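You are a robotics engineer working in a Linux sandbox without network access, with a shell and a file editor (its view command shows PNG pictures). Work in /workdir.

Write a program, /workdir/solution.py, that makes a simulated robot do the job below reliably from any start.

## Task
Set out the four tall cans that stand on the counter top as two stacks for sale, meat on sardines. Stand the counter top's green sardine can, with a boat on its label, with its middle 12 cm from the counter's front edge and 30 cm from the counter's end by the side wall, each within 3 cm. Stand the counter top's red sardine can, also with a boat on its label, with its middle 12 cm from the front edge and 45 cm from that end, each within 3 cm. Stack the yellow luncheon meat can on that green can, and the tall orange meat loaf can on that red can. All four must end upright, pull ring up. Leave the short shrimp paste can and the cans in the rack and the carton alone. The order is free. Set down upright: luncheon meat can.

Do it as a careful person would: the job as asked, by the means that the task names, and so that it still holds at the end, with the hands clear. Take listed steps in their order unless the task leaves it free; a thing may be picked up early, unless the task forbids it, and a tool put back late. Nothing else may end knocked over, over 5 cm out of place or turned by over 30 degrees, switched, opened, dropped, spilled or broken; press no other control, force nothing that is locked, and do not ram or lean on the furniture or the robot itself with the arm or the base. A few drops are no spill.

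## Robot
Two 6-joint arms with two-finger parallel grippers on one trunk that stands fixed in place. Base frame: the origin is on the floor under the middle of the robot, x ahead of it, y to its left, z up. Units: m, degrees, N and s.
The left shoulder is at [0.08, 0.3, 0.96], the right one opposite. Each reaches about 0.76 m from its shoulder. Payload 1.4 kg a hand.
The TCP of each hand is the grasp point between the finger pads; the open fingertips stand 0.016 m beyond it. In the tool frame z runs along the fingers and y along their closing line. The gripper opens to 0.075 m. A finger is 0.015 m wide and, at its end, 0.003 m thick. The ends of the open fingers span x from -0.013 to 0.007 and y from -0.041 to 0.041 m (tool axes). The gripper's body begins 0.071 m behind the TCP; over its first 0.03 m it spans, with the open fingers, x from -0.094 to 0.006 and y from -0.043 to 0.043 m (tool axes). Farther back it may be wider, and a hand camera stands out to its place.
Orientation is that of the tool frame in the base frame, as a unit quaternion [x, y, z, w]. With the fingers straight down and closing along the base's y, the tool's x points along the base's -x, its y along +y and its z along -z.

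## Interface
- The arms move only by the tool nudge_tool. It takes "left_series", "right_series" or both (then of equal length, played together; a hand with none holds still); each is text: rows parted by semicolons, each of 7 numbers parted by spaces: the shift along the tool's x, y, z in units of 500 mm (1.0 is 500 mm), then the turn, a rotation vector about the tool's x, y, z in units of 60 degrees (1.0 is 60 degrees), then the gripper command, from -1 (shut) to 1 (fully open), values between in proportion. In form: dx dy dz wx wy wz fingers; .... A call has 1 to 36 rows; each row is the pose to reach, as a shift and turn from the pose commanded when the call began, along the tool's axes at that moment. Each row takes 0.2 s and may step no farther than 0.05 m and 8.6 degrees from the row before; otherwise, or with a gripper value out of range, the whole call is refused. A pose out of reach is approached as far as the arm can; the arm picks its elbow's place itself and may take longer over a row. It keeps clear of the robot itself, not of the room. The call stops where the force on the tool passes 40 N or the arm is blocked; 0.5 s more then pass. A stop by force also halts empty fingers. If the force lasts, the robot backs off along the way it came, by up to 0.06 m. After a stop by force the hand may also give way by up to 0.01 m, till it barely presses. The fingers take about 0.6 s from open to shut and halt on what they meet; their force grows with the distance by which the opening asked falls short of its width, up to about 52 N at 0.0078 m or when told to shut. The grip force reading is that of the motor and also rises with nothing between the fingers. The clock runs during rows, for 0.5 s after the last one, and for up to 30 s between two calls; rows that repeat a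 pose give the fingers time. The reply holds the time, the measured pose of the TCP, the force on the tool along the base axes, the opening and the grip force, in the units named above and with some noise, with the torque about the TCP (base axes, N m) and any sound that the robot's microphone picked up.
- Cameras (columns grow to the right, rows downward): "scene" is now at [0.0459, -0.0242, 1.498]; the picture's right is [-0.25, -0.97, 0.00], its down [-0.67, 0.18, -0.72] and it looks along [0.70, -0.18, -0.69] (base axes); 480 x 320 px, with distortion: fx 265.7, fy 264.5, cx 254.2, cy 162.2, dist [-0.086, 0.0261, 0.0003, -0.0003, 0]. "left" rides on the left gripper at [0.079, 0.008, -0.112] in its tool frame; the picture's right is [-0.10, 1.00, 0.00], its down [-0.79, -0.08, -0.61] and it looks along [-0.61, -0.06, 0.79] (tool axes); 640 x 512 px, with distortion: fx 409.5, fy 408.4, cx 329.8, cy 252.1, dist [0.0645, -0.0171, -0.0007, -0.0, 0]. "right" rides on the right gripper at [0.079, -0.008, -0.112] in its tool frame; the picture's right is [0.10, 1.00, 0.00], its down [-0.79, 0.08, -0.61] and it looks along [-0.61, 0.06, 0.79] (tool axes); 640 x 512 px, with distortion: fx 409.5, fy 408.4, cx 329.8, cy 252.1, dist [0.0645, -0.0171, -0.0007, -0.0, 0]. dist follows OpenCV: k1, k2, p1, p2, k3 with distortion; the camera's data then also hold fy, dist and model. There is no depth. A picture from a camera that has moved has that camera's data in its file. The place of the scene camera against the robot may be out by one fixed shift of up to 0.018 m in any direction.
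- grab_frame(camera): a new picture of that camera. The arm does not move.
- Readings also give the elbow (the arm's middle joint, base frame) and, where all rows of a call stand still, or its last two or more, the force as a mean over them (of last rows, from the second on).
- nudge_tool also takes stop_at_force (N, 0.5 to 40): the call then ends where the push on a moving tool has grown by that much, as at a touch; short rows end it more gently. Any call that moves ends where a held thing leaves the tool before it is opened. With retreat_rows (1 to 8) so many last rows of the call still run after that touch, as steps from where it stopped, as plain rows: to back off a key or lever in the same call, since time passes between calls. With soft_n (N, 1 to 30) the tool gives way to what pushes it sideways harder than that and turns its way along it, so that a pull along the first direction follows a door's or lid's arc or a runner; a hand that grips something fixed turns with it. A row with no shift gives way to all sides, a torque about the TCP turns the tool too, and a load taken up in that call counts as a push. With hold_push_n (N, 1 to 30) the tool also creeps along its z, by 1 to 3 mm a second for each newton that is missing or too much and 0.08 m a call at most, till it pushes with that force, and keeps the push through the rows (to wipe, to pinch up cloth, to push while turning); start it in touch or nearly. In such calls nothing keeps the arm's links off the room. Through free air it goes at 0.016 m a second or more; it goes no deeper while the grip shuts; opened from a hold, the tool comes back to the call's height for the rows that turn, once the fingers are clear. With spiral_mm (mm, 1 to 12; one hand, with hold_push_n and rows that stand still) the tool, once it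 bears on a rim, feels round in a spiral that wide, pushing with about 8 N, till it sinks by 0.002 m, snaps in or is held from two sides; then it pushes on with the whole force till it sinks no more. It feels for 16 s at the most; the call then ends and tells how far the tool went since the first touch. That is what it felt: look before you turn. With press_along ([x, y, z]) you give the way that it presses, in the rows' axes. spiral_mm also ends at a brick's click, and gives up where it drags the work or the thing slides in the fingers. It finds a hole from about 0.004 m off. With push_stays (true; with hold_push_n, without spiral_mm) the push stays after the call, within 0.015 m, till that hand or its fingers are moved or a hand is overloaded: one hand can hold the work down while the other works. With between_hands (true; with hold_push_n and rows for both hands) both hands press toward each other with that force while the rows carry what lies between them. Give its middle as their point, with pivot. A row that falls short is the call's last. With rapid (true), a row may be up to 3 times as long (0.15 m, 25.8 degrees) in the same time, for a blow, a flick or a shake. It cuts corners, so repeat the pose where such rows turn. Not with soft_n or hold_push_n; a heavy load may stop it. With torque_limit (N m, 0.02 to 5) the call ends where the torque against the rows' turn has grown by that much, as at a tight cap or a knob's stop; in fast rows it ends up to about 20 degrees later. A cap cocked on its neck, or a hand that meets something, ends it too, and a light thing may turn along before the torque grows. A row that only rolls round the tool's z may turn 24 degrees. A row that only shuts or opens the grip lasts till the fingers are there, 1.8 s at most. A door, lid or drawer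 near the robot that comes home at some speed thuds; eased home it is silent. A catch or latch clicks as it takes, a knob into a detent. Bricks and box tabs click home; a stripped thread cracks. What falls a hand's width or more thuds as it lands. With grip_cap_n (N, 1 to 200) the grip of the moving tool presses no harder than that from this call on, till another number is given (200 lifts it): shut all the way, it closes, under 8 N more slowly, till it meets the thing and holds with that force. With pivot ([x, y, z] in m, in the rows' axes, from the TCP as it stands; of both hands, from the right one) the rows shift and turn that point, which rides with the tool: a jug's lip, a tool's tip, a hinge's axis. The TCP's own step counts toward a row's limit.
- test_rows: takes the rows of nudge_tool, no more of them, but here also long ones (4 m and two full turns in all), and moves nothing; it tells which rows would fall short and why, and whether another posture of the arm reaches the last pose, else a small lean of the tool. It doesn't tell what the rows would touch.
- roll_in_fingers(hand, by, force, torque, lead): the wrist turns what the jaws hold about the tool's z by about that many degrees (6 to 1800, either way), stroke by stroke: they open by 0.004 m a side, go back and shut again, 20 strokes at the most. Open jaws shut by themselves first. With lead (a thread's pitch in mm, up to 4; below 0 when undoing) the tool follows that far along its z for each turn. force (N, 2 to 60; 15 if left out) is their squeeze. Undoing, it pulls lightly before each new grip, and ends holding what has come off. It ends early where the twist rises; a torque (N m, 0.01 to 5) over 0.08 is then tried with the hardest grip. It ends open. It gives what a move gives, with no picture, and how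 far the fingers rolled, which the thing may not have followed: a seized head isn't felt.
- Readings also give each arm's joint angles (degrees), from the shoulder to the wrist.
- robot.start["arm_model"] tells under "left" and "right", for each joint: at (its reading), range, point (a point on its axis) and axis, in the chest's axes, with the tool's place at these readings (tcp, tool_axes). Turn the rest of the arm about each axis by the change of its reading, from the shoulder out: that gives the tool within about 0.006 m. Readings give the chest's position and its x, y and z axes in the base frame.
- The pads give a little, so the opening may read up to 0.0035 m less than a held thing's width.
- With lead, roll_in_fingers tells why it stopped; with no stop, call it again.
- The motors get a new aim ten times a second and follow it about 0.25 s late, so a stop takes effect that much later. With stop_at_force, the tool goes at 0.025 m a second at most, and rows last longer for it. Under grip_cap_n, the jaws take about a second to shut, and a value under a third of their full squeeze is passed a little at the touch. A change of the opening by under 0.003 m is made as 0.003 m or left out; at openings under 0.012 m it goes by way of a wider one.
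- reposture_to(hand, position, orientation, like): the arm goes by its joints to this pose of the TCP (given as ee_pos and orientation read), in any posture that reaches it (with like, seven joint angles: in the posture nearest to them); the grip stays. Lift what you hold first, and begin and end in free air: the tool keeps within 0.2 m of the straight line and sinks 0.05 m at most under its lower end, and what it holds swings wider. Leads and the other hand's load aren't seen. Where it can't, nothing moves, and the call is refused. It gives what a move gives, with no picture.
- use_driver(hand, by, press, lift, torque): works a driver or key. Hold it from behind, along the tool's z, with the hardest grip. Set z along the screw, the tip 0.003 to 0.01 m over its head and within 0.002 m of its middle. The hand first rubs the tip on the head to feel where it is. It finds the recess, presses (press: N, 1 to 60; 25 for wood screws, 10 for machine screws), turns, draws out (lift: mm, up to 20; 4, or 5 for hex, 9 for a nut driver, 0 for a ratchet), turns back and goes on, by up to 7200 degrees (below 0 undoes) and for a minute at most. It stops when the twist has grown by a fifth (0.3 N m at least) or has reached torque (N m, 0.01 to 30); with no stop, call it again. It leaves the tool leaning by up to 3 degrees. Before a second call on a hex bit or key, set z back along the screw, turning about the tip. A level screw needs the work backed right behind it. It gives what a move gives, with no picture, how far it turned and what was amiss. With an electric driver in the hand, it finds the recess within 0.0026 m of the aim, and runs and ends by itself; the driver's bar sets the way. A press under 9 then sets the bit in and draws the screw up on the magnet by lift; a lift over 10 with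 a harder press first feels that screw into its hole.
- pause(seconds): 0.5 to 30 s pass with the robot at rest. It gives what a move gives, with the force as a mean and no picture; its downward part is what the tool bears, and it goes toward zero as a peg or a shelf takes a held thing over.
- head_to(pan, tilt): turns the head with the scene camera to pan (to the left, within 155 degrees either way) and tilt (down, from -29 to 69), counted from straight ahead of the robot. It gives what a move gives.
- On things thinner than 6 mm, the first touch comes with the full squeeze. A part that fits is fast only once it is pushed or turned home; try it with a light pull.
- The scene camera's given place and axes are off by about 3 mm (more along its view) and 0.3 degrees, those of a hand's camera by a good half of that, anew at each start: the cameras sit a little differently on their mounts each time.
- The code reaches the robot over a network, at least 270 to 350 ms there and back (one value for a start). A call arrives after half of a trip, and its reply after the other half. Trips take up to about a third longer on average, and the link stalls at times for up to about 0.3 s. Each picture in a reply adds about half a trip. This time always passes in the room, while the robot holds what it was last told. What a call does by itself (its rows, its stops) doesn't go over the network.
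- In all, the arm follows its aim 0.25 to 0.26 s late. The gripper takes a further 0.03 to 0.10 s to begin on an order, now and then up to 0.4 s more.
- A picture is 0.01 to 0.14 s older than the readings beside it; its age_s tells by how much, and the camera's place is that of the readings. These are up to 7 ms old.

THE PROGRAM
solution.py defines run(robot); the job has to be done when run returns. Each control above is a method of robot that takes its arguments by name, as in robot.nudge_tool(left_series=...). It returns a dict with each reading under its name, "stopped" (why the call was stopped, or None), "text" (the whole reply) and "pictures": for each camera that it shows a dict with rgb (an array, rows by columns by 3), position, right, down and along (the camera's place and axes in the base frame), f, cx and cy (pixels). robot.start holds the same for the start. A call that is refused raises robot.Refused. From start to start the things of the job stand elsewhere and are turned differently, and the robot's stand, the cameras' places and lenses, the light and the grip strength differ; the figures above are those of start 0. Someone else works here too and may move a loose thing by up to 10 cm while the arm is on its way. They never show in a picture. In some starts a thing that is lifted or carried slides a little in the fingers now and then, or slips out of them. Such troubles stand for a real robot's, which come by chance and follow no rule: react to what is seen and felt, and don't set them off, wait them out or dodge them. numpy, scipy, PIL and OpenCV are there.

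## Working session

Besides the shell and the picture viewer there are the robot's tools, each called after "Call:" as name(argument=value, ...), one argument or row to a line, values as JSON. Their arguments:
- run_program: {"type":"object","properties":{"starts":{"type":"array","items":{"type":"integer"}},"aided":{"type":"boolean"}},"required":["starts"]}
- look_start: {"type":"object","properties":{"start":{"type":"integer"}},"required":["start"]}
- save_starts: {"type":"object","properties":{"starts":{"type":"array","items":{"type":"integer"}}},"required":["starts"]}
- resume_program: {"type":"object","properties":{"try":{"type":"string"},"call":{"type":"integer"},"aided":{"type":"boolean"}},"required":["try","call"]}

Start 0 reads:
time_s: 0.0
left_ee_pos: [0.3061, 0.298, 0.8851]
left_orientation: [0.005, 1.0, -0.004, 0.002]
left_contact_force: [-0.1, -0.5, 0.4]
left_ft_torque: [0.01, -0.01, -0.02]
left_opening: 0.075
left_grip_force: 0.0
left_joint angles: [0.3, 7.9, 0.0, 118.3, 53.6, 89.6, -0.3]
left_elbow: [0.1159, 0.2998, 1.2221]
right_ee_pos: [0.3068, -0.3021, 0.8844]
right_orientation: [0.0, 1.0, -0.003, 0.003]
right_contact_force: [0.6, 1.2, 0.3]
right_ft_torque: [0.01, 0.01, 0.0]
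right_opening: 0.075
right_grip_force: 0.1
right_joint angles: [-0.2, 7.9, 0.0, 118.3, 53.4, 90.3, -0.3]
right_elbow: [0.1159, -0.3002, 1.221]
chest position: [0.0001, 0.0001, 0.9601]
chest axes: [[1.0, 0.0, 0.0], [0.0, 1.0, 0.0], [0.0, 0.0, 1.0]]
head pan, tilt: [-14.7, 44.0]
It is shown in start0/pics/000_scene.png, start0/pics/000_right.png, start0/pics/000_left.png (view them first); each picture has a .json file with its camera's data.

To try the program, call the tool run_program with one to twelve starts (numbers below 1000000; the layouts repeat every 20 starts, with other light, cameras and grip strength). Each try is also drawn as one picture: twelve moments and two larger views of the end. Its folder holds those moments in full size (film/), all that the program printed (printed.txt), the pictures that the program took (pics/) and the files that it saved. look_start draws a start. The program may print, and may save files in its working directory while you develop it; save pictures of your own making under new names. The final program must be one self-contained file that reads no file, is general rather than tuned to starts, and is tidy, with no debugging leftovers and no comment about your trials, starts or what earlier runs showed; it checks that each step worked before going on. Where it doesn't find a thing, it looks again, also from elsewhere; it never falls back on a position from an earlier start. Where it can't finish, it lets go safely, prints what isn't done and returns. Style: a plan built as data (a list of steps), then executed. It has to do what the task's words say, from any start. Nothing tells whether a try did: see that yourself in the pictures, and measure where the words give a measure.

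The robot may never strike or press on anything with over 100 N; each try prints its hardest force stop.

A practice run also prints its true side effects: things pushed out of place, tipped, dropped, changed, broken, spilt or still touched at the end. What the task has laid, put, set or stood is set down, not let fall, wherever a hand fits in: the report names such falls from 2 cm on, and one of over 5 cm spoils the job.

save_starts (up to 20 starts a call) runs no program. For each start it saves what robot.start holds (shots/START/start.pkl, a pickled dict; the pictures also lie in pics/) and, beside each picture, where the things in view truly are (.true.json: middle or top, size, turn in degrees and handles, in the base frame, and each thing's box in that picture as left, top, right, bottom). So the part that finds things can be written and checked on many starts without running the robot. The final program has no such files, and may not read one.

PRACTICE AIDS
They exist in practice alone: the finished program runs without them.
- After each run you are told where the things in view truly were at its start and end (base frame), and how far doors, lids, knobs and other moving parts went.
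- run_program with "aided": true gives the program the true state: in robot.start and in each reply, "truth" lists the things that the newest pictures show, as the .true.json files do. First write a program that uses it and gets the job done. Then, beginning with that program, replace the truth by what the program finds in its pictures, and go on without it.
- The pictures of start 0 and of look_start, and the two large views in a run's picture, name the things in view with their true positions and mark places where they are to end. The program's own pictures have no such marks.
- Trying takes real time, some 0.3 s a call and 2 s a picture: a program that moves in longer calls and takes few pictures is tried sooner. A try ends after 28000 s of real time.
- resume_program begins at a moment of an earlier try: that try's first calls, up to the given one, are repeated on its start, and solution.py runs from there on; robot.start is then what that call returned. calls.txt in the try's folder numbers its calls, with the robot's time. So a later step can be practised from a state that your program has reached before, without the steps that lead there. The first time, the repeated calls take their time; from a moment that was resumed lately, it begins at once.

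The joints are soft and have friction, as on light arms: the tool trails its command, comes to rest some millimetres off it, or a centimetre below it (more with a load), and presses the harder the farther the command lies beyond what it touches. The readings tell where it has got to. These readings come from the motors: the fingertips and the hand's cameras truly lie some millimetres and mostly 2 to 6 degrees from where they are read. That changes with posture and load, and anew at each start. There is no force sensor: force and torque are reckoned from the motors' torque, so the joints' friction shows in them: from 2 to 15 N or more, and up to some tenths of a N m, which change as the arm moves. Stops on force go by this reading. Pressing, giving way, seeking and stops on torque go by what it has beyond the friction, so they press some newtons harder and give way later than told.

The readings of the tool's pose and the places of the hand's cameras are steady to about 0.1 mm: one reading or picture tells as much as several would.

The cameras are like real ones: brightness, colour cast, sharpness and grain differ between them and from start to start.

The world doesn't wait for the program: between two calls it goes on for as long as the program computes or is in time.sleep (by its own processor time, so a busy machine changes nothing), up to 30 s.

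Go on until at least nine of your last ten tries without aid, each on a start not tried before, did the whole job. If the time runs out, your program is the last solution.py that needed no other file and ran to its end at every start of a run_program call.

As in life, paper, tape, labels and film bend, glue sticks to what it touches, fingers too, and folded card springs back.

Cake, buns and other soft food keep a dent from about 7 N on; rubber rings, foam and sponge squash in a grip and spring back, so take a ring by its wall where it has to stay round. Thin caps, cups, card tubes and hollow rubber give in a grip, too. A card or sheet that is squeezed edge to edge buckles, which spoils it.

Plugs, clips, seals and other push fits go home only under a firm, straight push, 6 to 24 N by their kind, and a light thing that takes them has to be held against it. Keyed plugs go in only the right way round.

```bash
cd /workdir; ls -laR . | head -50; cat start0/pics/*.json; nproc; python3 -c "import cv2, numpy, scipy; print(cv2.__version__, numpy.__version__, scipy.__version__)"; python3 --version
```

```text
.:
total 16
drwxr-xr-x  4 agent agent 4096 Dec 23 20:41 .
drwxr-xr-x 22 root  root  4096 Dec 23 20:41 ..
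drwxr-xr-x  2 agent agent 4096 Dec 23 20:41 pics
drwxr-xr-x  3 agent agent 4096 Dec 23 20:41 start0

./pics:
total 8
drwxr-xr-x 2 agent agent 4096 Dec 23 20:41 .
drwxr-xr-x 4 agent agent 4096 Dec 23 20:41 ..

./start0:
total 12
drwxr-xr-x 3 agent agent 4096 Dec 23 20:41 .
drwxr-xr-x 4 agent agent 4096 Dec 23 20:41 ..
drwxr-xr-x 2 agent agent 4096 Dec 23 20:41 pics

./start0/pics:
total 1016
drwxr-xr-x 2 agent agent   4096 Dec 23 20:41 .
drwxr-xr-x 3 agent agent   4096 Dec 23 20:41 ..
-rw-r--r-- 1 agent agent    277 Jan  1  1970 000_left.json
-rw-r--r-- 1 agent agent 359257 Jan  1  1970 000_left.png
-rw-r--r-- 1 agent agent    275 Jan  1  1970 000_right.json
-rw-r--r-- 1 agent agent 423842 Jan  1  1970 000_right.png
-rw-r--r-- 1 agent agent    277 Jan  1  1970 000_scene.json
-rw-r--r-- 1 agent agent 232185 Jan  1  1970 000_scene.png
{"position": [0.2273, 0.3088, 0.9973], "right": [0.1071, 0.9942, -0.0078], "down": [0.7838, -0.0796, 0.6159], "along": [0.6118, -0.0721, -0.7877], "f": 409.5, "cx": 329.8, "cy": 252.1, "fy": 408.4, "dist": [0.0645, -0.0171, -0.0007, -0.0, 0], "model": "radial", "age_s": 0.099}{"position": [0.2277, -0.3101, 0.9964], "right": [-0.0978, 0.9952, -0.0078], "down": [0.784, 0.0819, 0.6154], "along": [0.613, 0.0541, -0.7882], "f": 409.5, "cx": 329.8, "cy": 252.1, "fy": 408.4, "dist": [0.0645, -0.0171, -0.0007, -0.0, 0], "model": "radial", "age_s": 0.106}{"position": [0.0459, -0.0242, 1.498], "right": [-0.2542, -0.9672, 0.0], "down": [-0.6719, 0.1766, -0.7193], "along": [0.6956, -0.1828, -0.6947], "f": 265.7, "cx": 254.2, "cy": 162.2, "fy": 264.5, "dist": [-0.086, 0.0261, 0.0003, -0.0003, 0], "model": "radial", "age_s": 0.104}2
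4.12.0 2.3.5 1.16.1
Python 3.13.15
```

View /workdir/start0/pics/000_scene.png

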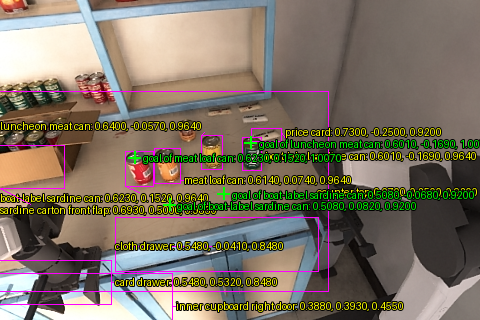

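View /workdir/start0/pics/000_right.png

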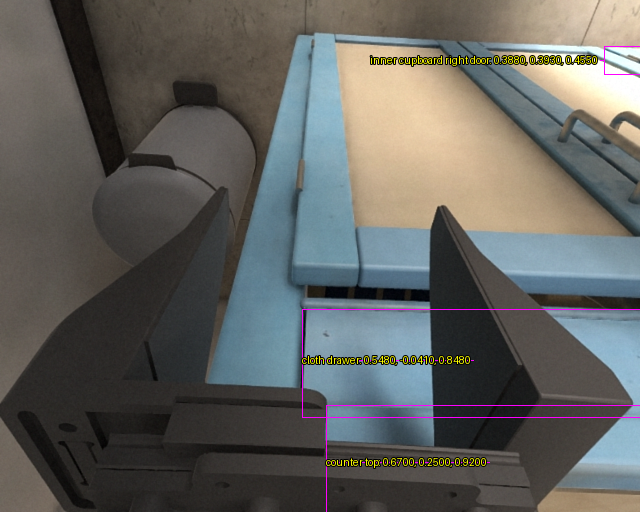

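View /workdir/start0/pics/000_left.png

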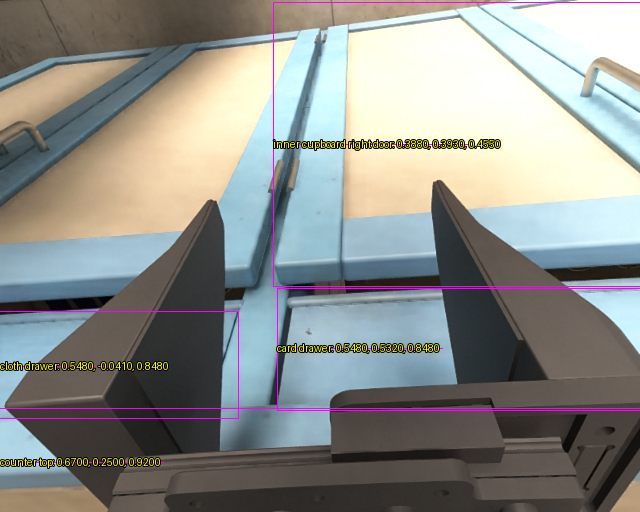

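Call:
save_starts(
  starts=[0,1,2,3,4,5,6,7,8,9,10,11,12,13,14,15,16,17,18,19],
)

```text
shots/0: start.pkl, pics/000_scene.true.json, pics/000_right.true.json, pics/000_left.true.json
shots/1: start.pkl, pics/000_scene.true.json, pics/000_right.true.json, pics/000_left.true.json
shots/2: start.pkl, pics/000_scene.true.json, pics/000_right.true.json, pics/000_left.true.json
shots/3: start.pkl, pics/000_scene.true.json, pics/000_right.true.json, pics/000_left.true.json
shots/4: start.pkl, pics/000_scene.true.json, pics/000_right.true.json, pics/000_left.true.json
shots/5: start.pkl, pics/000_scene.true.json, pics/000_right.true.json, pics/000_left.true.json
shots/6: start.pkl, pics/000_scene.true.json, pics/000_right.true.json, pics/000_left.true.json
shots/7: start.pkl, pics/000_scene.true.json, pics/000_right.true.json, pics/000_left.true.json
shots/8: start.pkl, pics/000_scene.true.json, pics/000_right.true.json, pics/000_left.true.json
shots/9: start.pkl, pics/000_scene.true.json, pics/000_right.true.json, pics/000_left.true.json
shots/10: start.pkl, pics/000_scene.true.json, pics/000_right.true.json, pics/000_left.true.json
shots/11: start.pkl, pics/000_scene.true.json, pics/000_right.true.json, pics/000_left.true.json
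shots/12: start.pkl, pics/000_scene.true.json, pics/000_right.true.json, pics/000_left.true.json
shots/13: start.pkl, pics/000_scene.true.json, pics/000_right.true.json, pics/000_left.true.json
shots/14: start.pkl, pics/000_scene.true.json, pics/000_right.true.json, pics/000_left.true.json
shots/15: start.pkl, pics/000_scene.true.json, pics/000_right.true.json, pics/000_left.true.json
shots/16: start.pkl, pics/000_scene.true.json, pics/000_right.true.json, pics/000_left.true.json
shots/17: start.pkl, pics/000_scene.true.json, pics/000_right.true.json, pics/000_left.true.json
shots/18: start.pkl, pics/000_scene.true.json, pics/000_right.true.json, pics/000_left.true.json
shots/19: start.pkl, pics/000_scene.true.json, pics/000_right.true.json, pics/000_left.true.json
```

```bash
cd /workdir; ls shots/0 shots/0/pics; python3 -c "
import pickle, json
d=pickle.load(open('shots/0/start.pkl','rb'))
for k,v in d.items():
    if k=='pictures':
        for c,p in v.items(): print(c,{kk:(vv if kk!='rgb' else vv.shape) for kk,vv in p.items()})
    else: print(k, v)
for t in json.load(open('shots/0/pics/000_scene.true.json')): print(t)
"
```

```text
shots/0:
pics
start.pkl

shots/0/pics:
000_left.json
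000_left.png
000_left.true.json
000_right.json
000_right.png
000_right.true.json
000_scene.json
000_scene.png
000_scene.true.json
stopped None
text time_s: 0.0
left_ee_pos: [0.3061, 0.298, 0.8851]
left_orientation: [0.005, 1.0, -0.004, 0.002]
left_contact_force: [-0.1, -0.5, 0.4]
left_ft_torque: [0.01, -0.01, -0.02]
left_opening: 0.075
left_grip_force: 0.0
left_joint angles: [0.3, 7.9, 0.0, 118.3, 53.6, 89.6, -0.3]
left_elbow: [0.1159, 0.2998, 1.2221]
right_ee_pos: [0.3068, -0.3021, 0.8844]
right_orientation: [0.0, 1.0, -0.003, 0.003]
right_contact_force: [0.6, 1.2, 0.3]
right_ft_torque: [0.01, 0.01, 0.0]
right_opening: 0.075
right_grip_force: 0.1
right_joint angles: [-0.2, 7.9, 0.0, 118.3, 53.4, 90.3, -0.3]
right_elbow: [0.1159, -0.3002, 1.221]
chest position: [0.0001, 0.0001, 0.9601]
chest axes: [[1.0, 0.0, 0.0], [0.0, 1.0, 0.0], [0.0, 0.0, 1.0]]
head pan, tilt: [-14.7, 44.0]
time_s 0.0
left_ee_pos [0.3061, 0.298, 0.8851]
left_orientation [0.005, 1.0, -0.004, 0.002]
left_contact_force [-0.1, -0.5, 0.4]
left_ft_torque [0.01, -0.01, -0.02]
left_opening 0.075
left_grip_force 0.0
left_joint angles [0.3, 7.9, 0.0, 118.3, 53.6, 89.6, -0.3]
left_elbow [0.1159, 0.2998, 1.2221]
right_ee_pos [0.3068, -0.3021, 0.8844]
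right_orientation [0.0, 1.0, -0.003, 0.003]
right_contact_force [0.6, 1.2, 0.3]
right_ft_torque [0.01, 0.01, 0.0]
right_opening 0.075
right_grip_force 0.1
right_joint angles [-0.2, 7.9, 0.0, 118.3, 53.4, 90.3, -0.3]
right_elbow [0.1159, -0.3002, 1.221]
chest position [0.0001, 0.0001, 0.9601]
chest axes [[1.0, 0.0, 0.0], [0.0, 1.0, 0.0], [0.0, 0.0, 1.0]]
head pan, tilt [-14.7, 44.0]
scene {'position': array([ 0.0459, -0.0242,  1.498 ]), 'right': array([-0.2542, -0.9672,  0.    ]), 'down': array([-0.6719,  0.1766, -0.7193]), 'along': array([ 0.6956, -0.1828, -0.6947]), 'f': 265.7, 'cx': 254.2, 'cy': 162.2, 'fy': 264.5, 'dist': array([-0.086 ,  0.0261,  0.0003, -0.0003,  0.    ]), 'model': 'radial', 'age_s': 0.104, 'rgb': (320, 480, 3)}
right {'position': array([ 0.2277, -0.3101,  0.9964]), 'right': array([-0.0978,  0.9952, -0.0078]), 'down': array([0.784 , 0.0819, 0.6154]), 'along': array([ 0.613 ,  0.0541, -0.7882]), 'f': 409.5, 'cx': 329.8, 'cy': 252.1, 'fy': 408.4, 'dist': array([ 0.0645, -0.0171, -0.0007, -0.    ,  0.    ]), 'model': 'radial', 'age_s': 0.106, 'rgb': (512, 640, 3)}
left {'position': array([0.2273, 0.3088, 0.9973]), 'right': array([ 0.1071,  0.9942, -0.0078]), 'down': array([ 0.7838, -0.0796,  0.6159]), 'along': array([ 0.6118, -0.0721, -0.7877]), 'f': 409.5, 'cx': 329.8, 'cy': 252.1, 'fy': 408.4, 'dist': array([ 0.0645, -0.0171, -0.0007, -0.    ,  0.    ]), 'model': 'radial', 'age_s': 0.099, 'rgb': (512, 640, 3)}
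arm_model {'left': {'at': [0.27, 7.86, 0.0, 118.26, 53.63, 89.63, -0.28], 'range': [[-148.0, 173.0], [-88.0, 118.0], [0.0, 0.0], [2.0, 175.0], [-88.0, 88.0], [2.0, 178.0], [-118.0, 118.0]], 'point': [[0.06, 0.3, -0.0409], [0.08, 0.2999, 0.0], [0.08, 0.2999, 0.0], [0.1161, 0.2997, 0.2615], [0.3494, 0.2986, 0.1656], [0.3892, 0.2985, 0.0917], [0.3499, 0.2984, 0.0563]], 'axis': [[0.0, 0.0, -1.0], [0.0047, 1.0, 0.0], [0.0, 0.0, 0.0], [0.0047, 1.0, 0.0], [0.0047, 1.0, 0.0], [1.0, -0.0047, 0.0043], [-0.0043, 0.0065, 1.0]], 'slides': [False, False, False, False, False, False, False], 'tcp': [0.3064, 0.298, -0.0749], 'tool_axes': [[-0.9999, 0.0096, -0.0044], [0.0097, 0.9999, -0.0064], [0.0043, -0.0065, -1.0]]}, 'right': {'at': [-0.24, 7.92, 0.0, 118.35, 53.43, 90.33, -0.27], 'range': [[-148.0, 173.0], [-88.0, 118.0], [0.0, 0.0], [2.0, 175.0], [-88.0, 88.0], [2.0, 178.0], [-118.0, 118.0]], 'point': [[0.06, -0.3, -0.0409], [0.08, -0.3001, 0.0], [0.08, -0.3001, 0.0], [0.1164, -0.3002, 0.2615], [0.3494, -0.3012, 0.1649], [0.3893, -0.3014, 0.0911], [0.35, -0.3014, 0.0556]], 'axis': [[0.0, 0.0, 1.0], [0.0042, 1.0, 0.0], [0.0, 0.0, 0.0], [0.0042, 1.0, 0.0], [0.0042, 1.0, 0.0], [-1.0, 0.0042, -0.0053], [0.0052, -0.0058, -1.0]], 'slides': [False, False, False, False, False, False, False], 'tcp': [0.3067, -0.3022, -0.0756], 'tool_axes': [[-1.0, -0.0005, -0.0052], [-0.0004, 1.0, -0.0058], [0.0052, -0.0058, -1.0]]}}
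time_s
things
```

```bash
cd /workdir; python3 -c "
import pickle, json
d=json.load(open('shots/0/pics/000_scene.true.json'))
for t in d['things']: print(t)
print()
for s in range(20):
    d=json.load(open(f'shots/{s}/pics/000_scene.true.json'))
    st=pickle.load(open(f'shots/{s}/start.pkl','rb'))
    print(s, st['head pan, tilt'], st['left_ee_pos'], st['chest position'])
    for t in d['things']:
        if 'can' in t['name'] or 'counter' in t['name'] or 'carton' in t['name']: print('   ',{k:v for k,v in t.items() if k not in ('box',)})
"
```

```text
{'name': 'boat-label sardine can', 'centre': [0.601, -0.169, 0.964], 'size': [0.054, 0.054, 0.088], 'yaw': 29.0, 'tilt': 0, 'foot_top_z': [0.92, 1.007], 'box': [242, 137, 261, 170]}
{'name': 'counter top', 'top': [0.67, 0.25, 0.92], 'size': [1.2, 0.54], 'yaw': -90.0, 'box': [-2, 91, 328, 291]}
{'name': 'boat-label sardine can', 'centre': [0.623, 0.152, 0.964], 'size': [0.054, 0.054, 0.088], 'yaw': -160.0, 'tilt': 0, 'foot_top_z': [0.92, 1.007], 'box': [125, 151, 153, 186]}
{'name': 'luncheon meat can', 'centre': [0.64, -0.057, 0.964], 'size': [0.054, 0.054, 0.088], 'yaw': 127.0, 'tilt': 0, 'foot_top_z': [0.92, 1.007], 'box': [201, 135, 222, 169]}
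{'name': 'meat loaf can', 'centre': [0.614, 0.074, 0.964], 'size': [0.054, 0.054, 0.088], 'yaw': -172.0, 'tilt': 0, 'foot_top_z': [0.92, 1.007], 'box': [154, 148, 180, 183]}
{'name': 'card drawer', 'centre': [0.548, 0.532, 0.848], 'handles': [[0.373, 0.533, 0.866]], 'moves': 'slides', 'axis': [-1.0, 0.0, 0.0], 'now': 0.0, 'shut_open': [0.0, 0.28], 'box': [-2, 260, 111, 304]}
{'name': 'cloth drawer', 'centre': [0.548, -0.041, 0.848], 'handles': [[0.373, -0.04, 0.866]], 'moves': 'slides', 'axis': [-1.0, 0.0, 0.0], 'now': 0.0, 'shut_open': [0.0, 0.28], 'box': [115, 217, 318, 271]}
{'name': 'price card', 'centre': [0.73, -0.25, 0.92], 'size': [0.09, 0.05, 0.0], 'yaw': -82.0, 'tilt': 0, 'foot_top_z': [0.92, 0.92], 'box': [251, 128, 281, 141]}
{'name': 'sardine carton front flap', 'centre': [0.693, 0.5, 0.983], 'handles': [[0.679, 0.5, 0.947]], 'moves': 'turns', 'axis': [0.0, -1.0, 0.0], 'pivot': [0.711, 0.5, 1.026], 'now': 248.0, 'shut_open': [0.0, 252.0], 'box': [-3, 145, 64, 188]}
{'name': 'inner cupboard right door', 'centre': [0.388, 0.393, 0.455], 'handles': [[0.349, 0.511, 0.66]], 'moves': 'turns', 'axis': [0.0, 0.0, 1.0], 'pivot': [0.379, 0.253, 0.0], 'now': 0.0, 'shut_open': [0.0, 100.0], 'box': [-1, 273, 172, 336]}

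0 [-14.7, 44.0] [0.3061, 0.298, 0.8851] [0.0001, 0.0001, 0.9601]
    {'name': 'boat-label sardine can', 'centre': [0.601, -0.169, 0.964], 'size': [0.054, 0.054, 0.088], 'yaw': 29.0, 'tilt': 0, 'foot_top_z': [0.92, 1.007]}
    {'name': 'counter top', 'top': [0.67, 0.25, 0.92], 'size': [1.2, 0.54], 'yaw': -90.0}
    {'name': 'boat-label sardine can', 'centre': [0.623, 0.152, 0.964], 'size': [0.054, 0.054, 0.088], 'yaw': -160.0, 'tilt': 0, 'foot_top_z': [0.92, 1.007]}
    {'name': 'luncheon meat can', 'centre': [0.64, -0.057, 0.964], 'size': [0.054, 0.054, 0.088], 'yaw': 127.0, 'tilt': 0, 'foot_top_z': [0.92, 1.007]}
    {'name': 'meat loaf can', 'centre': [0.614, 0.074, 0.964], 'size': [0.054, 0.054, 0.088], 'yaw': -172.0, 'tilt': 0, 'foot_top_z': [0.92, 1.007]}
    {'name': 'sardine carton front flap', 'centre': [0.693, 0.5, 0.983], 'handles': [[0.679, 0.5, 0.947]], 'moves': 'turns', 'axis': [0.0, -1.0, 0.0], 'pivot': [0.711, 0.5, 1.026], 'now': 248.0, 'shut_open': [0.0, 252.0]}
1 [-3.3, 46.5] [0.2407, 0.4633, 1.0346] [-0.0, -0.0, 0.9601]
    {'name': 'boat-label sardine can', 'centre': [0.52, -0.086, 0.964], 'size': [0.054, 0.054, 0.088], 'yaw': -17.0, 'tilt': 0, 'foot_top_z': [0.92, 1.007]}
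    {'name': 'counter top', 'top': [0.62, 0.3, 0.92], 'size': [1.2, 0.54], 'yaw': -90.0}
    {'name': 'boat-label sardine can', 'centre': [0.528, 0.203, 0.964], 'size': [0.054, 0.054, 0.088], 'yaw': 141.0, 'tilt': 0, 'foot_top_z': [0.92, 1.007]}
    {'name': 'luncheon meat can', 'centre': [0.58, 0.0, 0.964], 'size': [0.054, 0.054, 0.088], 'yaw': -90.0, 'tilt': 0, 'foot_top_z': [0.92, 1.007]}
    {'name': 'meat loaf can', 'centre': [0.56, 0.111, 0.964], 'size': [0.054, 0.054, 0.088], 'yaw': -92.0, 'tilt': 0, 'foot_top_z': [0.92, 1.007]}
    {'name': 'sardine carton front flap', 'centre': [0.643, 0.55, 0.983], 'handles': [[0.629, 0.55, 0.947]], 'moves': 'turns', 'axis': [0.0, -1.0, 0.0], 'pivot': [0.661, 0.55, 1.026], 'now': 248.0, 'shut_open': [0.0, 252.0]}
2 [-20.9, 43.8] [0.3055, 0.3016, 1.0329] [-0.0, -0.0001, 0.96]
    {'name': 'boat-label sardine can', 'centre': [0.549, -0.187, 0.964], 'size': [0.054, 0.054, 0.088], 'yaw': 4.0, 'tilt': 0, 'foot_top_z': [0.92, 1.007]}
    {'name': 'counter top', 'top': [0.62, 0.2, 0.92], 'size': [1.2, 0.54], 'yaw': -90.0}
    {'name': 'boat-label sardine can', 'centre': [0.524, 0.134, 0.964], 'size': [0.054, 0.054, 0.088], 'yaw': 114.0, 'tilt': 0, 'foot_top_z': [0.92, 1.007]}
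    {'name': 'luncheon meat can', 'centre': [0.58, -0.1, 0.964], 'size': [0.054, 0.054, 0.088], 'yaw': -90.0, 'tilt': 0, 'foot_top_z': [0.92, 1.007]}
    {'name': 'meat loaf can', 'centre': [0.563, 0.025, 0.964], 'size': [0.054, 0.054, 0.088], 'yaw': 68.0, 'tilt': 0, 'foot_top_z': [0.92, 1.007]}
    {'name': 'sardine carton front flap', 'centre': [0.643, 0.45, 0.983], 'handles': [[0.629, 0.45, 0.947]], 'moves': 'turns', 'axis': [0.0, -1.0, 0.0], 'pivot': [0.661, 0.45, 1.026], 'now': 248.0, 'shut_open': [0.0, 252.0]}
3 [5.9, 56.7] [0.2377, 0.4607, 1.034] [-0.0, 0.0001, 0.9603]
    {'name': 'boat-label sardine can', 'centre': [0.537, -0.115, 0.964], 'size': [0.054, 0.054, 0.088], 'yaw': 22.0, 'tilt': 0, 'foot_top_z': [0.92, 1.007]}
    {'name': 'boat-label sardine can', 'centre': [0.534, 0.229, 0.964], 'size': [0.054, 0.054, 0.088], 'yaw': -143.0, 'tilt': 0, 'foot_top_z': [0.92, 1.007]}
    {'name': 'luncheon meat can', 'centre': [0.574, 0.001, 0.964], 'size': [0.054, 0.054, 0.088], 'yaw': -26.0, 'tilt': 0, 'foot_top_z': [0.92, 1.007]}
    {'name': 'meat loaf can', 'centre': [0.587, 0.106, 0.964], 'size': [0.054, 0.054, 0.088], 'yaw': -63.0, 'tilt': 0, 'foot_top_z': [0.92, 1.007]}
    {'name': 'sardine carton front flap', 'centre': [0.643, 0.55, 0.983], 'handles': [[0.629, 0.55, 0.947]], 'moves': 'turns', 'axis': [0.0, -1.0, 0.0], 'pivot': [0.661, 0.55, 1.026], 'now': 248.0, 'shut_open': [0.0, 252.0]}
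4 [-12.4, 39.5] [0.3063, 0.3002, 1.0337] [-0.0002, 0.0, 0.9598]
    {'name': 'boat-label sardine can', 'centre': [0.563, -0.162, 0.964], 'size': [0.054, 0.054, 0.088], 'yaw': -148.0, 'tilt': 0, 'foot_top_z': [0.92, 1.007]}
    {'name': 'counter top', 'top': [0.62, 0.25, 0.92], 'size': [1.2, 0.54], 'yaw': -90.0}
    {'name': 'boat-label sardine can', 'centre': [0.557, 0.152, 0.964], 'size': [0.054, 0.054, 0.088], 'yaw': 77.0, 'tilt': 0, 'foot_top_z': [0.92, 1.007]}
    {'name': 'luncheon meat can', 'centre': [0.58, -0.035, 0.964], 'size': [0.054, 0.054, 0.088], 'yaw': 31.0, 'tilt': 0, 'foot_top_z': [0.92, 1.007]}
    {'name': 'meat loaf can', 'centre': [0.592, 0.073, 0.964], 'size': [0.054, 0.054, 0.088], 'yaw': 167.0, 'tilt': 0, 'foot_top_z': [0.92, 1.007]}
    {'name': 'sardine carton front flap', 'centre': [0.643, 0.5, 0.983], 'handles': [[0.629, 0.5, 0.947]], 'moves': 'turns', 'axis': [0.0, -1.0, 0.0], 'pivot': [0.661, 0.5, 1.026], 'now': 248.0, 'shut_open': [0.0, 252.0]}
5 [2.5, 54.7] [0.3041, 0.299, 1.0321] [-0.0001, 0.0001, 0.9599]
    {'name': 'boat-label sardine can', 'centre': [0.548, -0.133, 0.964], 'size': [0.054, 0.054, 0.088], 'yaw': -63.0, 'tilt': 0, 'foot_top_z': [0.92, 1.007]}
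    {'name': 'counter top', 'top': [0.62, 0.25, 0.92], 'size': [1.2, 0.54], 'yaw': -90.0}
    {'name': 'boat-label sardine can', 'centre': [0.548, 0.188, 0.964], 'size': [0.054, 0.054, 0.088], 'yaw': -115.0, 'tilt': 0, 'foot_top_z': [0.92, 1.007]}
    {'name': 'luncheon meat can', 'centre': [0.568, -0.037, 0.964], 'size': [0.054, 0.054, 0.088], 'yaw': 97.0, 'tilt': 0, 'foot_top_z': [0.92, 1.007]}
    {'name': 'meat loaf can', 'centre': [0.563, 0.082, 0.964], 'size': [0.054, 0.054, 0.088], 'yaw': 6.0, 'tilt': 0, 'foot_top_z': [0.92, 1.007]}
    {'name': 'sardine carton front flap', 'centre': [0.643, 0.5, 0.983], 'handles': [[0.629, 0.5, 0.947]], 'moves': 'turns', 'axis': [0.0, -1.0, 0.0], 'pivot': [0.661, 0.5, 1.026], 'now': 248.0, 'shut_open': [0.0, 252.0]}
6 [-13.6, 51.2] [0.3076, 0.3015, 0.8848] [0.0001, 0.0, 0.9599]
    {'name': 'boat-label sardine can', 'centre': [0.603, -0.104, 0.964], 'size': [0.054, 0.054, 0.088], 'yaw': -149.0, 'tilt': 0, 'foot_top_z': [0.92, 1.007]}
    {'name': 'counter top', 'top': [0.67, 0.3, 0.92], 'size': [1.2, 0.54], 'yaw': -90.0}
    {'name': 'boat-label sardine can', 'centre': [0.59, 0.22, 0.964], 'size': [0.054, 0.054, 0.088], 'yaw': -90.0, 'tilt': 0, 'foot_top_z': [0.92, 1.007]}
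    {'name': 'luncheon meat can', 'centre': [0.645, -0.008, 0.964], 'size': [0.054, 0.054, 0.088], 'yaw': -82.0, 'tilt': 0, 'foot_top_z': [0.92, 1.007]}
    {'name': 'meat loaf can', 'centre': [0.644, 0.132, 0.964], 'size': [0.054, 0.054, 0.088], 'yaw': 118.0, 'tilt': 0, 'foot_top_z': [0.92, 1.007]}
7 [-10.3, 45.3] [0.3055, 0.3003, 1.0334] [-0.0, 0.0001, 0.9601]
    {'name': 'boat-label sardine can', 'centre': [0.539, -0.218, 0.964], 'size': [0.054, 0.054, 0.088], 'yaw': 124.0, 'tilt': 0, 'foot_top_z': [0.92, 1.007]}
    {'name': 'counter top', 'top': [0.62, 0.2, 0.92], 'size': [1.2, 0.54], 'yaw': -90.0}
    {'name': 'boat-label sardine can', 'centre': [0.527, 0.131, 0.964], 'size': [0.054, 0.054, 0.088], 'yaw': 164.0, 'tilt': 0, 'foot_top_z': [0.92, 1.007]}
    {'name': 'luncheon meat can', 'centre': [0.582, -0.114, 0.964], 'size': [0.054, 0.054, 0.088], 'yaw': 17.0, 'tilt': 0, 'foot_top_z': [0.92, 1.007]}
    {'name': 'meat loaf can', 'centre': [0.568, 0.011, 0.964], 'size': [0.054, 0.054, 0.088], 'yaw': 46.0, 'tilt': 0, 'foot_top_z': [0.92, 1.007]}
    {'name': 'sardine carton front flap', 'centre': [0.643, 0.45, 0.983], 'handles': [[0.629, 0.45, 0.947]], 'moves': 'turns', 'axis': [0.0, -1.0, 0.0], 'pivot': [0.661, 0.45, 1.026], 'now': 248.0, 'shut_open': [0.0, 252.0]}
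8 [-11.4, 43.3] [0.3067, 0.3004, 1.0331] [-0.0001, -0.0001, 0.9599]
    {'name': 'boat-label sardine can', 'centre': [0.551, -0.139, 0.964], 'size': [0.054, 0.054, 0.088], 'yaw': 2.0, 'tilt': 0, 'foot_top_z': [0.92, 1.007]}
    {'name': 'counter top', 'top': [0.62, 0.25, 0.92], 'size': [1.2, 0.54], 'yaw': -90.0}
    {'name': 'boat-label sardine can', 'centre': [0.544, 0.185, 0.964], 'size': [0.054, 0.054, 0.088], 'yaw': 136.0, 'tilt': 0, 'foot_top_z': [0.92, 1.007]}
    {'name': 'luncheon meat can', 'centre': [0.577, -0.058, 0.964], 'size': [0.054, 0.054, 0.088], 'yaw': -108.0, 'tilt': 0, 'foot_top_z': [0.92, 1.007]}
    {'name': 'meat loaf can', 'centre': [0.581, 0.078, 0.964], 'size': [0.054, 0.054, 0.088], 'yaw': 39.0, 'tilt': 0, 'foot_top_z': [0.92, 1.007]}
    {'name': 'sardine carton front flap', 'centre': [0.643, 0.5, 0.983], 'handles': [[0.629, 0.5, 0.947]], 'moves': 'turns', 'axis': [0.0, -1.0, 0.0], 'pivot': [0.661, 0.5, 1.026], 'now': 248.0, 'shut_open': [0.0, 252.0]}
9 [-12.4, 40.1] [0.3064, 0.3008, 1.0336] [0.0, 0.0, 0.9601]
    {'name': 'boat-label sardine can', 'centre': [0.556, -0.159, 0.964], 'size': [0.054, 0.054, 0.088], 'yaw': -165.0, 'tilt': 0, 'foot_top_z': [0.92, 1.007]}
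    {'name': 'counter top', 'top': [0.62, 0.25, 0.92], 'size': [1.2, 0.54], 'yaw': -90.0}
    {'name': 'boat-label sardine can', 'centre': [0.539, 0.182, 0.964], 'size': [0.054, 0.054, 0.088], 'yaw': 79.0, 'tilt': 0, 'foot_top_z': [0.92, 1.007]}
    {'name': 'luncheon meat can', 'centre': [0.59, -0.031, 0.964], 'size': [0.054, 0.054, 0.088], 'yaw': -135.0, 'tilt': 0, 'foot_top_z': [0.92, 1.007]}
    {'name': 'meat loaf can', 'centre': [0.574, 0.081, 0.964], 'size': [0.054, 0.054, 0.088], 'yaw': -156.0, 'tilt': 0, 'foot_top_z': [0.92, 1.007]}
    {'name': 'sardine carton front flap', 'centre': [0.643, 0.5, 0.983], 'handles': [[0.629, 0.5, 0.947]], 'moves': 'turns', 'axis': [0.0, -1.0, 0.0], 'pivot': [0.661, 0.5, 1.026], 'now': 248.0, 'shut_open': [0.0, 252.0]}
10 [-11.0, 49.2] [0.2382, 0.4612, 1.0335] [0.0002, 0.0, 0.96]
    {'name': 'boat-label sardine can', 'centre': [0.545, -0.118, 0.964], 'size': [0.054, 0.054, 0.088], 'yaw': -110.0, 'tilt': 0, 'foot_top_z': [0.92, 1.007]}
    {'name': 'counter top', 'top': [0.62, 0.3, 0.92], 'size': [1.2, 0.54], 'yaw': -90.0}
    {'name': 'boat-label sardine can', 'centre': [0.522, 0.203, 0.964], 'size': [0.054, 0.054, 0.088], 'yaw': 60.0, 'tilt': 0, 'foot_top_z': [0.92, 1.007]}
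    {'name': 'luncheon meat can', 'centre': [0.571, -0.015, 0.964], 'size': [0.054, 0.054, 0.088], 'yaw': 39.0, 'tilt': 0, 'foot_top_z': [0.92, 1.007]}
    {'name': 'meat loaf can', 'centre': [0.58, 0.12, 0.964], 'size': [0.054, 0.054, 0.088], 'yaw': -90.0, 'tilt': 0, 'foot_top_z': [0.92, 1.007]}
    {'name': 'sardine carton front flap', 'centre': [0.643, 0.55, 0.983], 'handles': [[0.629, 0.55, 0.947]], 'moves': 'turns', 'axis': [0.0, -1.0, 0.0], 'pivot': [0.661, 0.55, 1.026], 'now': 248.0, 'shut_open': [0.0, 252.0]}
11 [-16.9, 53.5] [0.306, 0.2998, 1.032] [-0.0001, -0.0, 0.96]
    {'name': 'boat-label sardine can', 'centre': [0.529, -0.16, 0.964], 'size': [0.054, 0.054, 0.088], 'yaw': 77.0, 'tilt': 0, 'foot_top_z': [0.92, 1.007]}
    {'name': 'counter top', 'top': [0.62, 0.25, 0.92], 'size': [1.2, 0.54], 'yaw': -90.0}
    {'name': 'boat-label sardine can', 'centre': [0.526, 0.181, 0.964], 'size': [0.054, 0.054, 0.088], 'yaw': -74.0, 'tilt': 0, 'foot_top_z': [0.92, 1.007]}
    {'name': 'luncheon meat can', 'centre': [0.565, -0.065, 0.964], 'size': [0.054, 0.054, 0.088], 'yaw': 53.0, 'tilt': 0, 'foot_top_z': [0.92, 1.007]}
    {'name': 'meat loaf can', 'centre': [0.584, 0.082, 0.964], 'size': [0.054, 0.054, 0.088], 'yaw': -67.0, 'tilt': 0, 'foot_top_z': [0.92, 1.007]}
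    {'name': 'sardine carton front flap', 'centre': [0.643, 0.5, 0.983], 'handles': [[0.629, 0.5, 0.947]], 'moves': 'turns', 'axis': [0.0, -1.0, 0.0], 'pivot': [0.661, 0.5, 1.026], 'now': 248.0, 'shut_open': [0.0, 252.0]}
12 [-7.2, 53.2] [0.2363, 0.4631, 1.0345] [-0.0, -0.0001, 0.9599]
    {'name': 'boat-label sardine can', 'centre': [0.547, -0.066, 0.964], 'size': [0.054, 0.054, 0.088], 'yaw': 79.0, 'tilt': 0, 'foot_top_z': [0.92, 1.007]}
    {'name': 'counter top', 'top': [0.62, 0.35, 0.92], 'size': [1.2, 0.54], 'yaw': -90.0}
    {'name': 'boat-label sardine can', 'centre': [0.525, 0.25, 0.964], 'size': [0.054, 0.054, 0.088], 'yaw': 124.0, 'tilt': 0, 'foot_top_z': [0.92, 1.007]}
    {'name': 'luncheon meat can', 'centre': [0.577, 0.035, 0.964], 'size': [0.054, 0.054, 0.088], 'yaw': -152.0, 'tilt': 0, 'foot_top_z': [0.92, 1.007]}
    {'name': 'meat loaf can', 'centre': [0.58, 0.17, 0.964], 'size': [0.054, 0.054, 0.088], 'yaw': -90.0, 'tilt': 0, 'foot_top_z': [0.92, 1.007]}
    {'name': 'sardine carton front flap', 'centre': [0.643, 0.6, 0.983], 'handles': [[0.629, 0.6, 0.947]], 'moves': 'turns', 'axis': [0.0, -1.0, 0.0], 'pivot': [0.661, 0.6, 1.026], 'now': 248.0, 'shut_open': [0.0, 252.0]}
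13 [-8.6, 52.7] [0.3059, 0.2984, 1.0327] [0.0001, -0.0002, 0.9599]
    {'name': 'boat-label sardine can', 'centre': [0.539, -0.181, 0.964], 'size': [0.054, 0.054, 0.088], 'yaw': 142.0, 'tilt': 0, 'foot_top_z': [0.92, 1.007]}
    {'name': 'counter top', 'top': [0.62, 0.2, 0.92], 'size': [1.2, 0.54], 'yaw': -90.0}
    {'name': 'boat-label sardine can', 'centre': [0.533, 0.129, 0.964], 'size': [0.054, 0.054, 0.088], 'yaw': 2.0, 'tilt': 0, 'foot_top_z': [0.92, 1.007]}
    {'name': 'luncheon meat can', 'centre': [0.575, -0.09, 0.964], 'size': [0.054, 0.054, 0.088], 'yaw': 53.0, 'tilt': 0, 'foot_top_z': [0.92, 1.007]}
    {'name': 'meat loaf can', 'centre': [0.571, 0.023, 0.964], 'size': [0.054, 0.054, 0.088], 'yaw': -140.0, 'tilt': 0, 'foot_top_z': [0.92, 1.007]}
    {'name': 'sardine carton front flap', 'centre': [0.643, 0.45, 0.983], 'handles': [[0.629, 0.45, 0.947]], 'moves': 'turns', 'axis': [0.0, -1.0, 0.0], 'pivot': [0.661, 0.45, 1.026], 'now': 248.0, 'shut_open': [0.0, 252.0]}
14 [-7.4, 49.3] [0.3104, 0.2976, 1.0327] [-0.0001, 0.0, 0.96]
    {'name': 'boat-label sardine can', 'centre': [0.529, -0.162, 0.964], 'size': [0.054, 0.054, 0.088], 'yaw': -19.0, 'tilt': 0, 'foot_top_z': [0.92, 1.007]}
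    {'name': 'counter top', 'top': [0.62, 0.25, 0.92], 'size': [1.2, 0.54], 'yaw': -90.0}
    {'name': 'boat-label sardine can', 'centre': [0.551, 0.162, 0.964], 'size': [0.054, 0.054, 0.088], 'yaw': 147.0, 'tilt': 0, 'foot_top_z': [0.92, 1.007]}
    {'name': 'luncheon meat can', 'centre': [0.578, -0.063, 0.964], 'size': [0.054, 0.054, 0.088], 'yaw': -103.0, 'tilt': 0, 'foot_top_z': [0.92, 1.007]}
    {'name': 'meat loaf can', 'centre': [0.561, 0.068, 0.964], 'size': [0.054, 0.054, 0.088], 'yaw': -47.0, 'tilt': 0, 'foot_top_z': [0.92, 1.007]}
    {'name': 'sardine carton front flap', 'centre': [0.643, 0.5, 0.983], 'handles': [[0.629, 0.5, 0.947]], 'moves': 'turns', 'axis': [0.0, -1.0, 0.0], 'pivot': [0.661, 0.5, 1.026], 'now': 248.0, 'shut_open': [0.0, 252.0]}
    {'name': 'sardine carton right flap', 'centre': [0.755, 0.329, 1.017], 'handles': [[0.755, 0.291, 1.013]], 'moves': 'turns', 'axis': [1.0, 0.0, 0.0], 'pivot': [0.755, 0.376, 1.022], 'now': 186.0, 'shut_open': [0.0, 194.0]}
15 [-18.6, 37.8] [0.3054, 0.3008, 1.0329] [0.0001, 0.0, 0.9601]
    {'name': 'boat-label sardine can', 'centre': [0.545, -0.135, 0.964], 'size': [0.054, 0.054, 0.088], 'yaw': -126.0, 'tilt': 0, 'foot_top_z': [0.92, 1.007]}
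    {'name': 'counter top', 'top': [0.62, 0.25, 0.92], 'size': [1.2, 0.54], 'yaw': -90.0}
    {'name': 'boat-label sardine can', 'centre': [0.576, 0.173, 0.964], 'size': [0.054, 0.054, 0.088], 'yaw': -15.0, 'tilt': 0, 'foot_top_z': [0.92, 1.007]}
    {'name': 'luncheon meat can', 'centre': [0.6, -0.048, 0.964], 'size': [0.054, 0.054, 0.088], 'yaw': -143.0, 'tilt': 0, 'foot_top_z': [0.92, 1.007]}
    {'name': 'meat loaf can', 'centre': [0.599, 0.07, 0.964], 'size': [0.054, 0.054, 0.088], 'yaw': 44.0, 'tilt': 0, 'foot_top_z': [0.92, 1.007]}
    {'name': 'sardine carton front flap', 'centre': [0.643, 0.5, 0.983], 'handles': [[0.629, 0.5, 0.947]], 'moves': 'turns', 'axis': [0.0, -1.0, 0.0], 'pivot': [0.661, 0.5, 1.026], 'now': 248.0, 'shut_open': [0.0, 252.0]}
16 [-16.2, 43.3] [0.3032, 0.3006, 0.8885] [0.0001, 0.0001, 0.9601]
    {'name': 'boat-label sardine can', 'centre': [0.588, -0.181, 0.964], 'size': [0.054, 0.054, 0.088], 'yaw': -120.0, 'tilt': 0, 'foot_top_z': [0.92, 1.007]}
    {'name': 'counter top', 'top': [0.67, 0.2, 0.92], 'size': [1.2, 0.54], 'yaw': -90.0}
    {'name': 'boat-label sardine can', 'centre': [0.603, 0.111, 0.964], 'size': [0.054, 0.054, 0.088], 'yaw': 82.0, 'tilt': 0, 'foot_top_z': [0.92, 1.007]}
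    {'name': 'luncheon meat can', 'centre': [0.63, -0.1, 0.964], 'size': [0.054, 0.054, 0.088], 'yaw': -90.0, 'tilt': 0, 'foot_top_z': [0.92, 1.007]}
    {'name': 'meat loaf can', 'centre': [0.614, 0.021, 0.964], 'size': [0.054, 0.054, 0.088], 'yaw': 26.0, 'tilt': 0, 'foot_top_z': [0.92, 1.007]}
    {'name': 'sardine carton front flap', 'centre': [0.693, 0.45, 0.983], 'handles': [[0.679, 0.45, 0.947]], 'moves': 'turns', 'axis': [0.0, -1.0, 0.0], 'pivot': [0.711, 0.45, 1.026], 'now': 248.0, 'shut_open': [0.0, 252.0]}
17 [-10.2, 44.2] [0.2354, 0.459, 1.0349] [0.0001, -0.0001, 0.9602]
    {'name': 'boat-label sardine can', 'centre': [0.542, -0.093, 0.964], 'size': [0.054, 0.054, 0.088], 'yaw': 98.0, 'tilt': 0, 'foot_top_z': [0.92, 1.007]}
    {'name': 'boat-label sardine can', 'centre': [0.533, 0.232, 0.964], 'size': [0.054, 0.054, 0.088], 'yaw': 44.0, 'tilt': 0, 'foot_top_z': [0.92, 1.007]}
    {'name': 'luncheon meat can', 'centre': [0.568, -0.014, 0.964], 'size': [0.054, 0.054, 0.088], 'yaw': -107.0, 'tilt': 0, 'foot_top_z': [0.92, 1.007]}
    {'name': 'meat loaf can', 'centre': [0.569, 0.13, 0.964], 'size': [0.054, 0.054, 0.088], 'yaw': -4.0, 'tilt': 0, 'foot_top_z': [0.92, 1.007]}
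    {'name': 'sardine carton front flap', 'centre': [0.643, 0.55, 0.983], 'handles': [[0.629, 0.55, 0.947]], 'moves': 'turns', 'axis': [0.0, -1.0, 0.0], 'pivot': [0.661, 0.55, 1.026], 'now': 248.0, 'shut_open': [0.0, 252.0]}
18 [-8.1, 50.3] [0.3118, 0.2996, 1.0336] [0.0, 0.0001, 0.9601]
    {'name': 'boat-label sardine can', 'centre': [0.538, -0.131, 0.964], 'size': [0.054, 0.054, 0.088], 'yaw': -163.0, 'tilt': 0, 'foot_top_z': [0.92, 1.007]}
    {'name': 'counter top', 'top': [0.62, 0.25, 0.92], 'size': [1.2, 0.54], 'yaw': -90.0}
    {'name': 'boat-label sardine can', 'centre': [0.53, 0.187, 0.964], 'size': [0.054, 0.054, 0.088], 'yaw': -14.0, 'tilt': 0, 'foot_top_z': [0.92, 1.007]}
    {'name': 'luncheon meat can', 'centre': [0.565, -0.032, 0.964], 'size': [0.054, 0.054, 0.088], 'yaw': -73.0, 'tilt': 0, 'foot_top_z': [0.92, 1.007]}
    {'name': 'meat loaf can', 'centre': [0.589, 0.079, 0.964], 'size': [0.054, 0.054, 0.088], 'yaw': -43.0, 'tilt': 0, 'foot_top_z': [0.92, 1.007]}
    {'name': 'sardine carton front flap', 'centre': [0.643, 0.5, 0.983], 'handles': [[0.629, 0.5, 0.947]], 'moves': 'turns', 'axis': [0.0, -1.0, 0.0], 'pivot': [0.661, 0.5, 1.026], 'now': 248.0, 'shut_open': [0.0, 252.0]}
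    {'name': 'sardine carton right flap', 'centre': [0.755, 0.329, 1.017], 'handles': [[0.755, 0.291, 1.013]], 'moves': 'turns', 'axis': [1.0, 0.0, 0.0], 'pivot': [0.755, 0.376, 1.022], 'now': 186.0, 'shut_open': [0.0, 194.0]}
19 [1.1, 59.6] [0.3053, 0.2997, 1.0336] [0.0, 0.0001, 0.96]
    {'name': 'boat-label sardine can', 'centre': [0.522, -0.149, 0.964], 'size': [0.054, 0.054, 0.088], 'yaw': -177.0, 'tilt': 0, 'foot_top_z': [0.92, 1.007]}
    {'name': 'counter top', 'top': [0.57, 0.25, 0.92], 'size': [1.2, 0.54], 'yaw': -90.0}
    {'name': 'boat-label sardine can', 'centre': [0.5, 0.17, 0.964], 'size': [0.054, 0.054, 0.088], 'yaw': -42.0, 'tilt': 0, 'foot_top_z': [0.92, 1.007]}
    {'name': 'luncheon meat can', 'centre': [0.543, -0.069, 0.964], 'size': [0.054, 0.054, 0.088], 'yaw': -121.0, 'tilt': 0, 'foot_top_z': [0.92, 1.007]}
    {'name': 'meat loaf can', 'centre': [0.549, 0.067, 0.964], 'size': [0.054, 0.054, 0.088], 'yaw': 108.0, 'tilt': 0, 'foot_top_z': [0.92, 1.007]}
    {'name': 'sardine carton front flap', 'centre': [0.593, 0.5, 0.983], 'handles': [[0.579, 0.5, 0.947]], 'moves': 'turns', 'axis': [0.0, -1.0, 0.0], 'pivot': [0.611, 0.5, 1.026], 'now': 248.0, 'shut_open': [0.0, 252.0]}
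    {'name': 'sardine carton right flap', 'centre': [0.705, 0.329, 1.017], 'handles': [[0.705, 0.291, 1.013]], 'moves': 'turns', 'axis': [1.0, 0.0, 0.0], 'pivot': [0.705, 0.376, 1.022], 'now': 186.0, 'shut_open': [0.0, 194.0]}
    {'name': 'fish-label sardine can', 'centre': [0.705, 0.413, 0.968], 'size': [0.054, 0.054, 0.088], 'yaw': 92.0, 'tilt': 0, 'foot_top_z': [0.924, 1.011]}
    {'name': 'fish-label sardine can', 'centre': [0.705, 0.471, 0.968], 'size': [0.054, 0.054, 0.088], 'yaw': 2.0, 'tilt': 0, 'foot_top_z': [0.924, 1.011]}
```

```bash
cd /workdir; mkdir -p my; python3 -c "
import cv2, numpy as np
for k in range(0,20,4):
    ims=[cv2.resize(cv2.imread(f'shots/{s}/pics/000_scene.png'),None,fx=2,fy=2,interpolation=cv2.INTER_CUBIC) for s in range(k,k+4)]
    cv2.imwrite(f'my/m{k}.png',np.vstack([np.hstack(ims[:2]),np.hstack(ims[2:])]))
"
```

```text
(no output)
```

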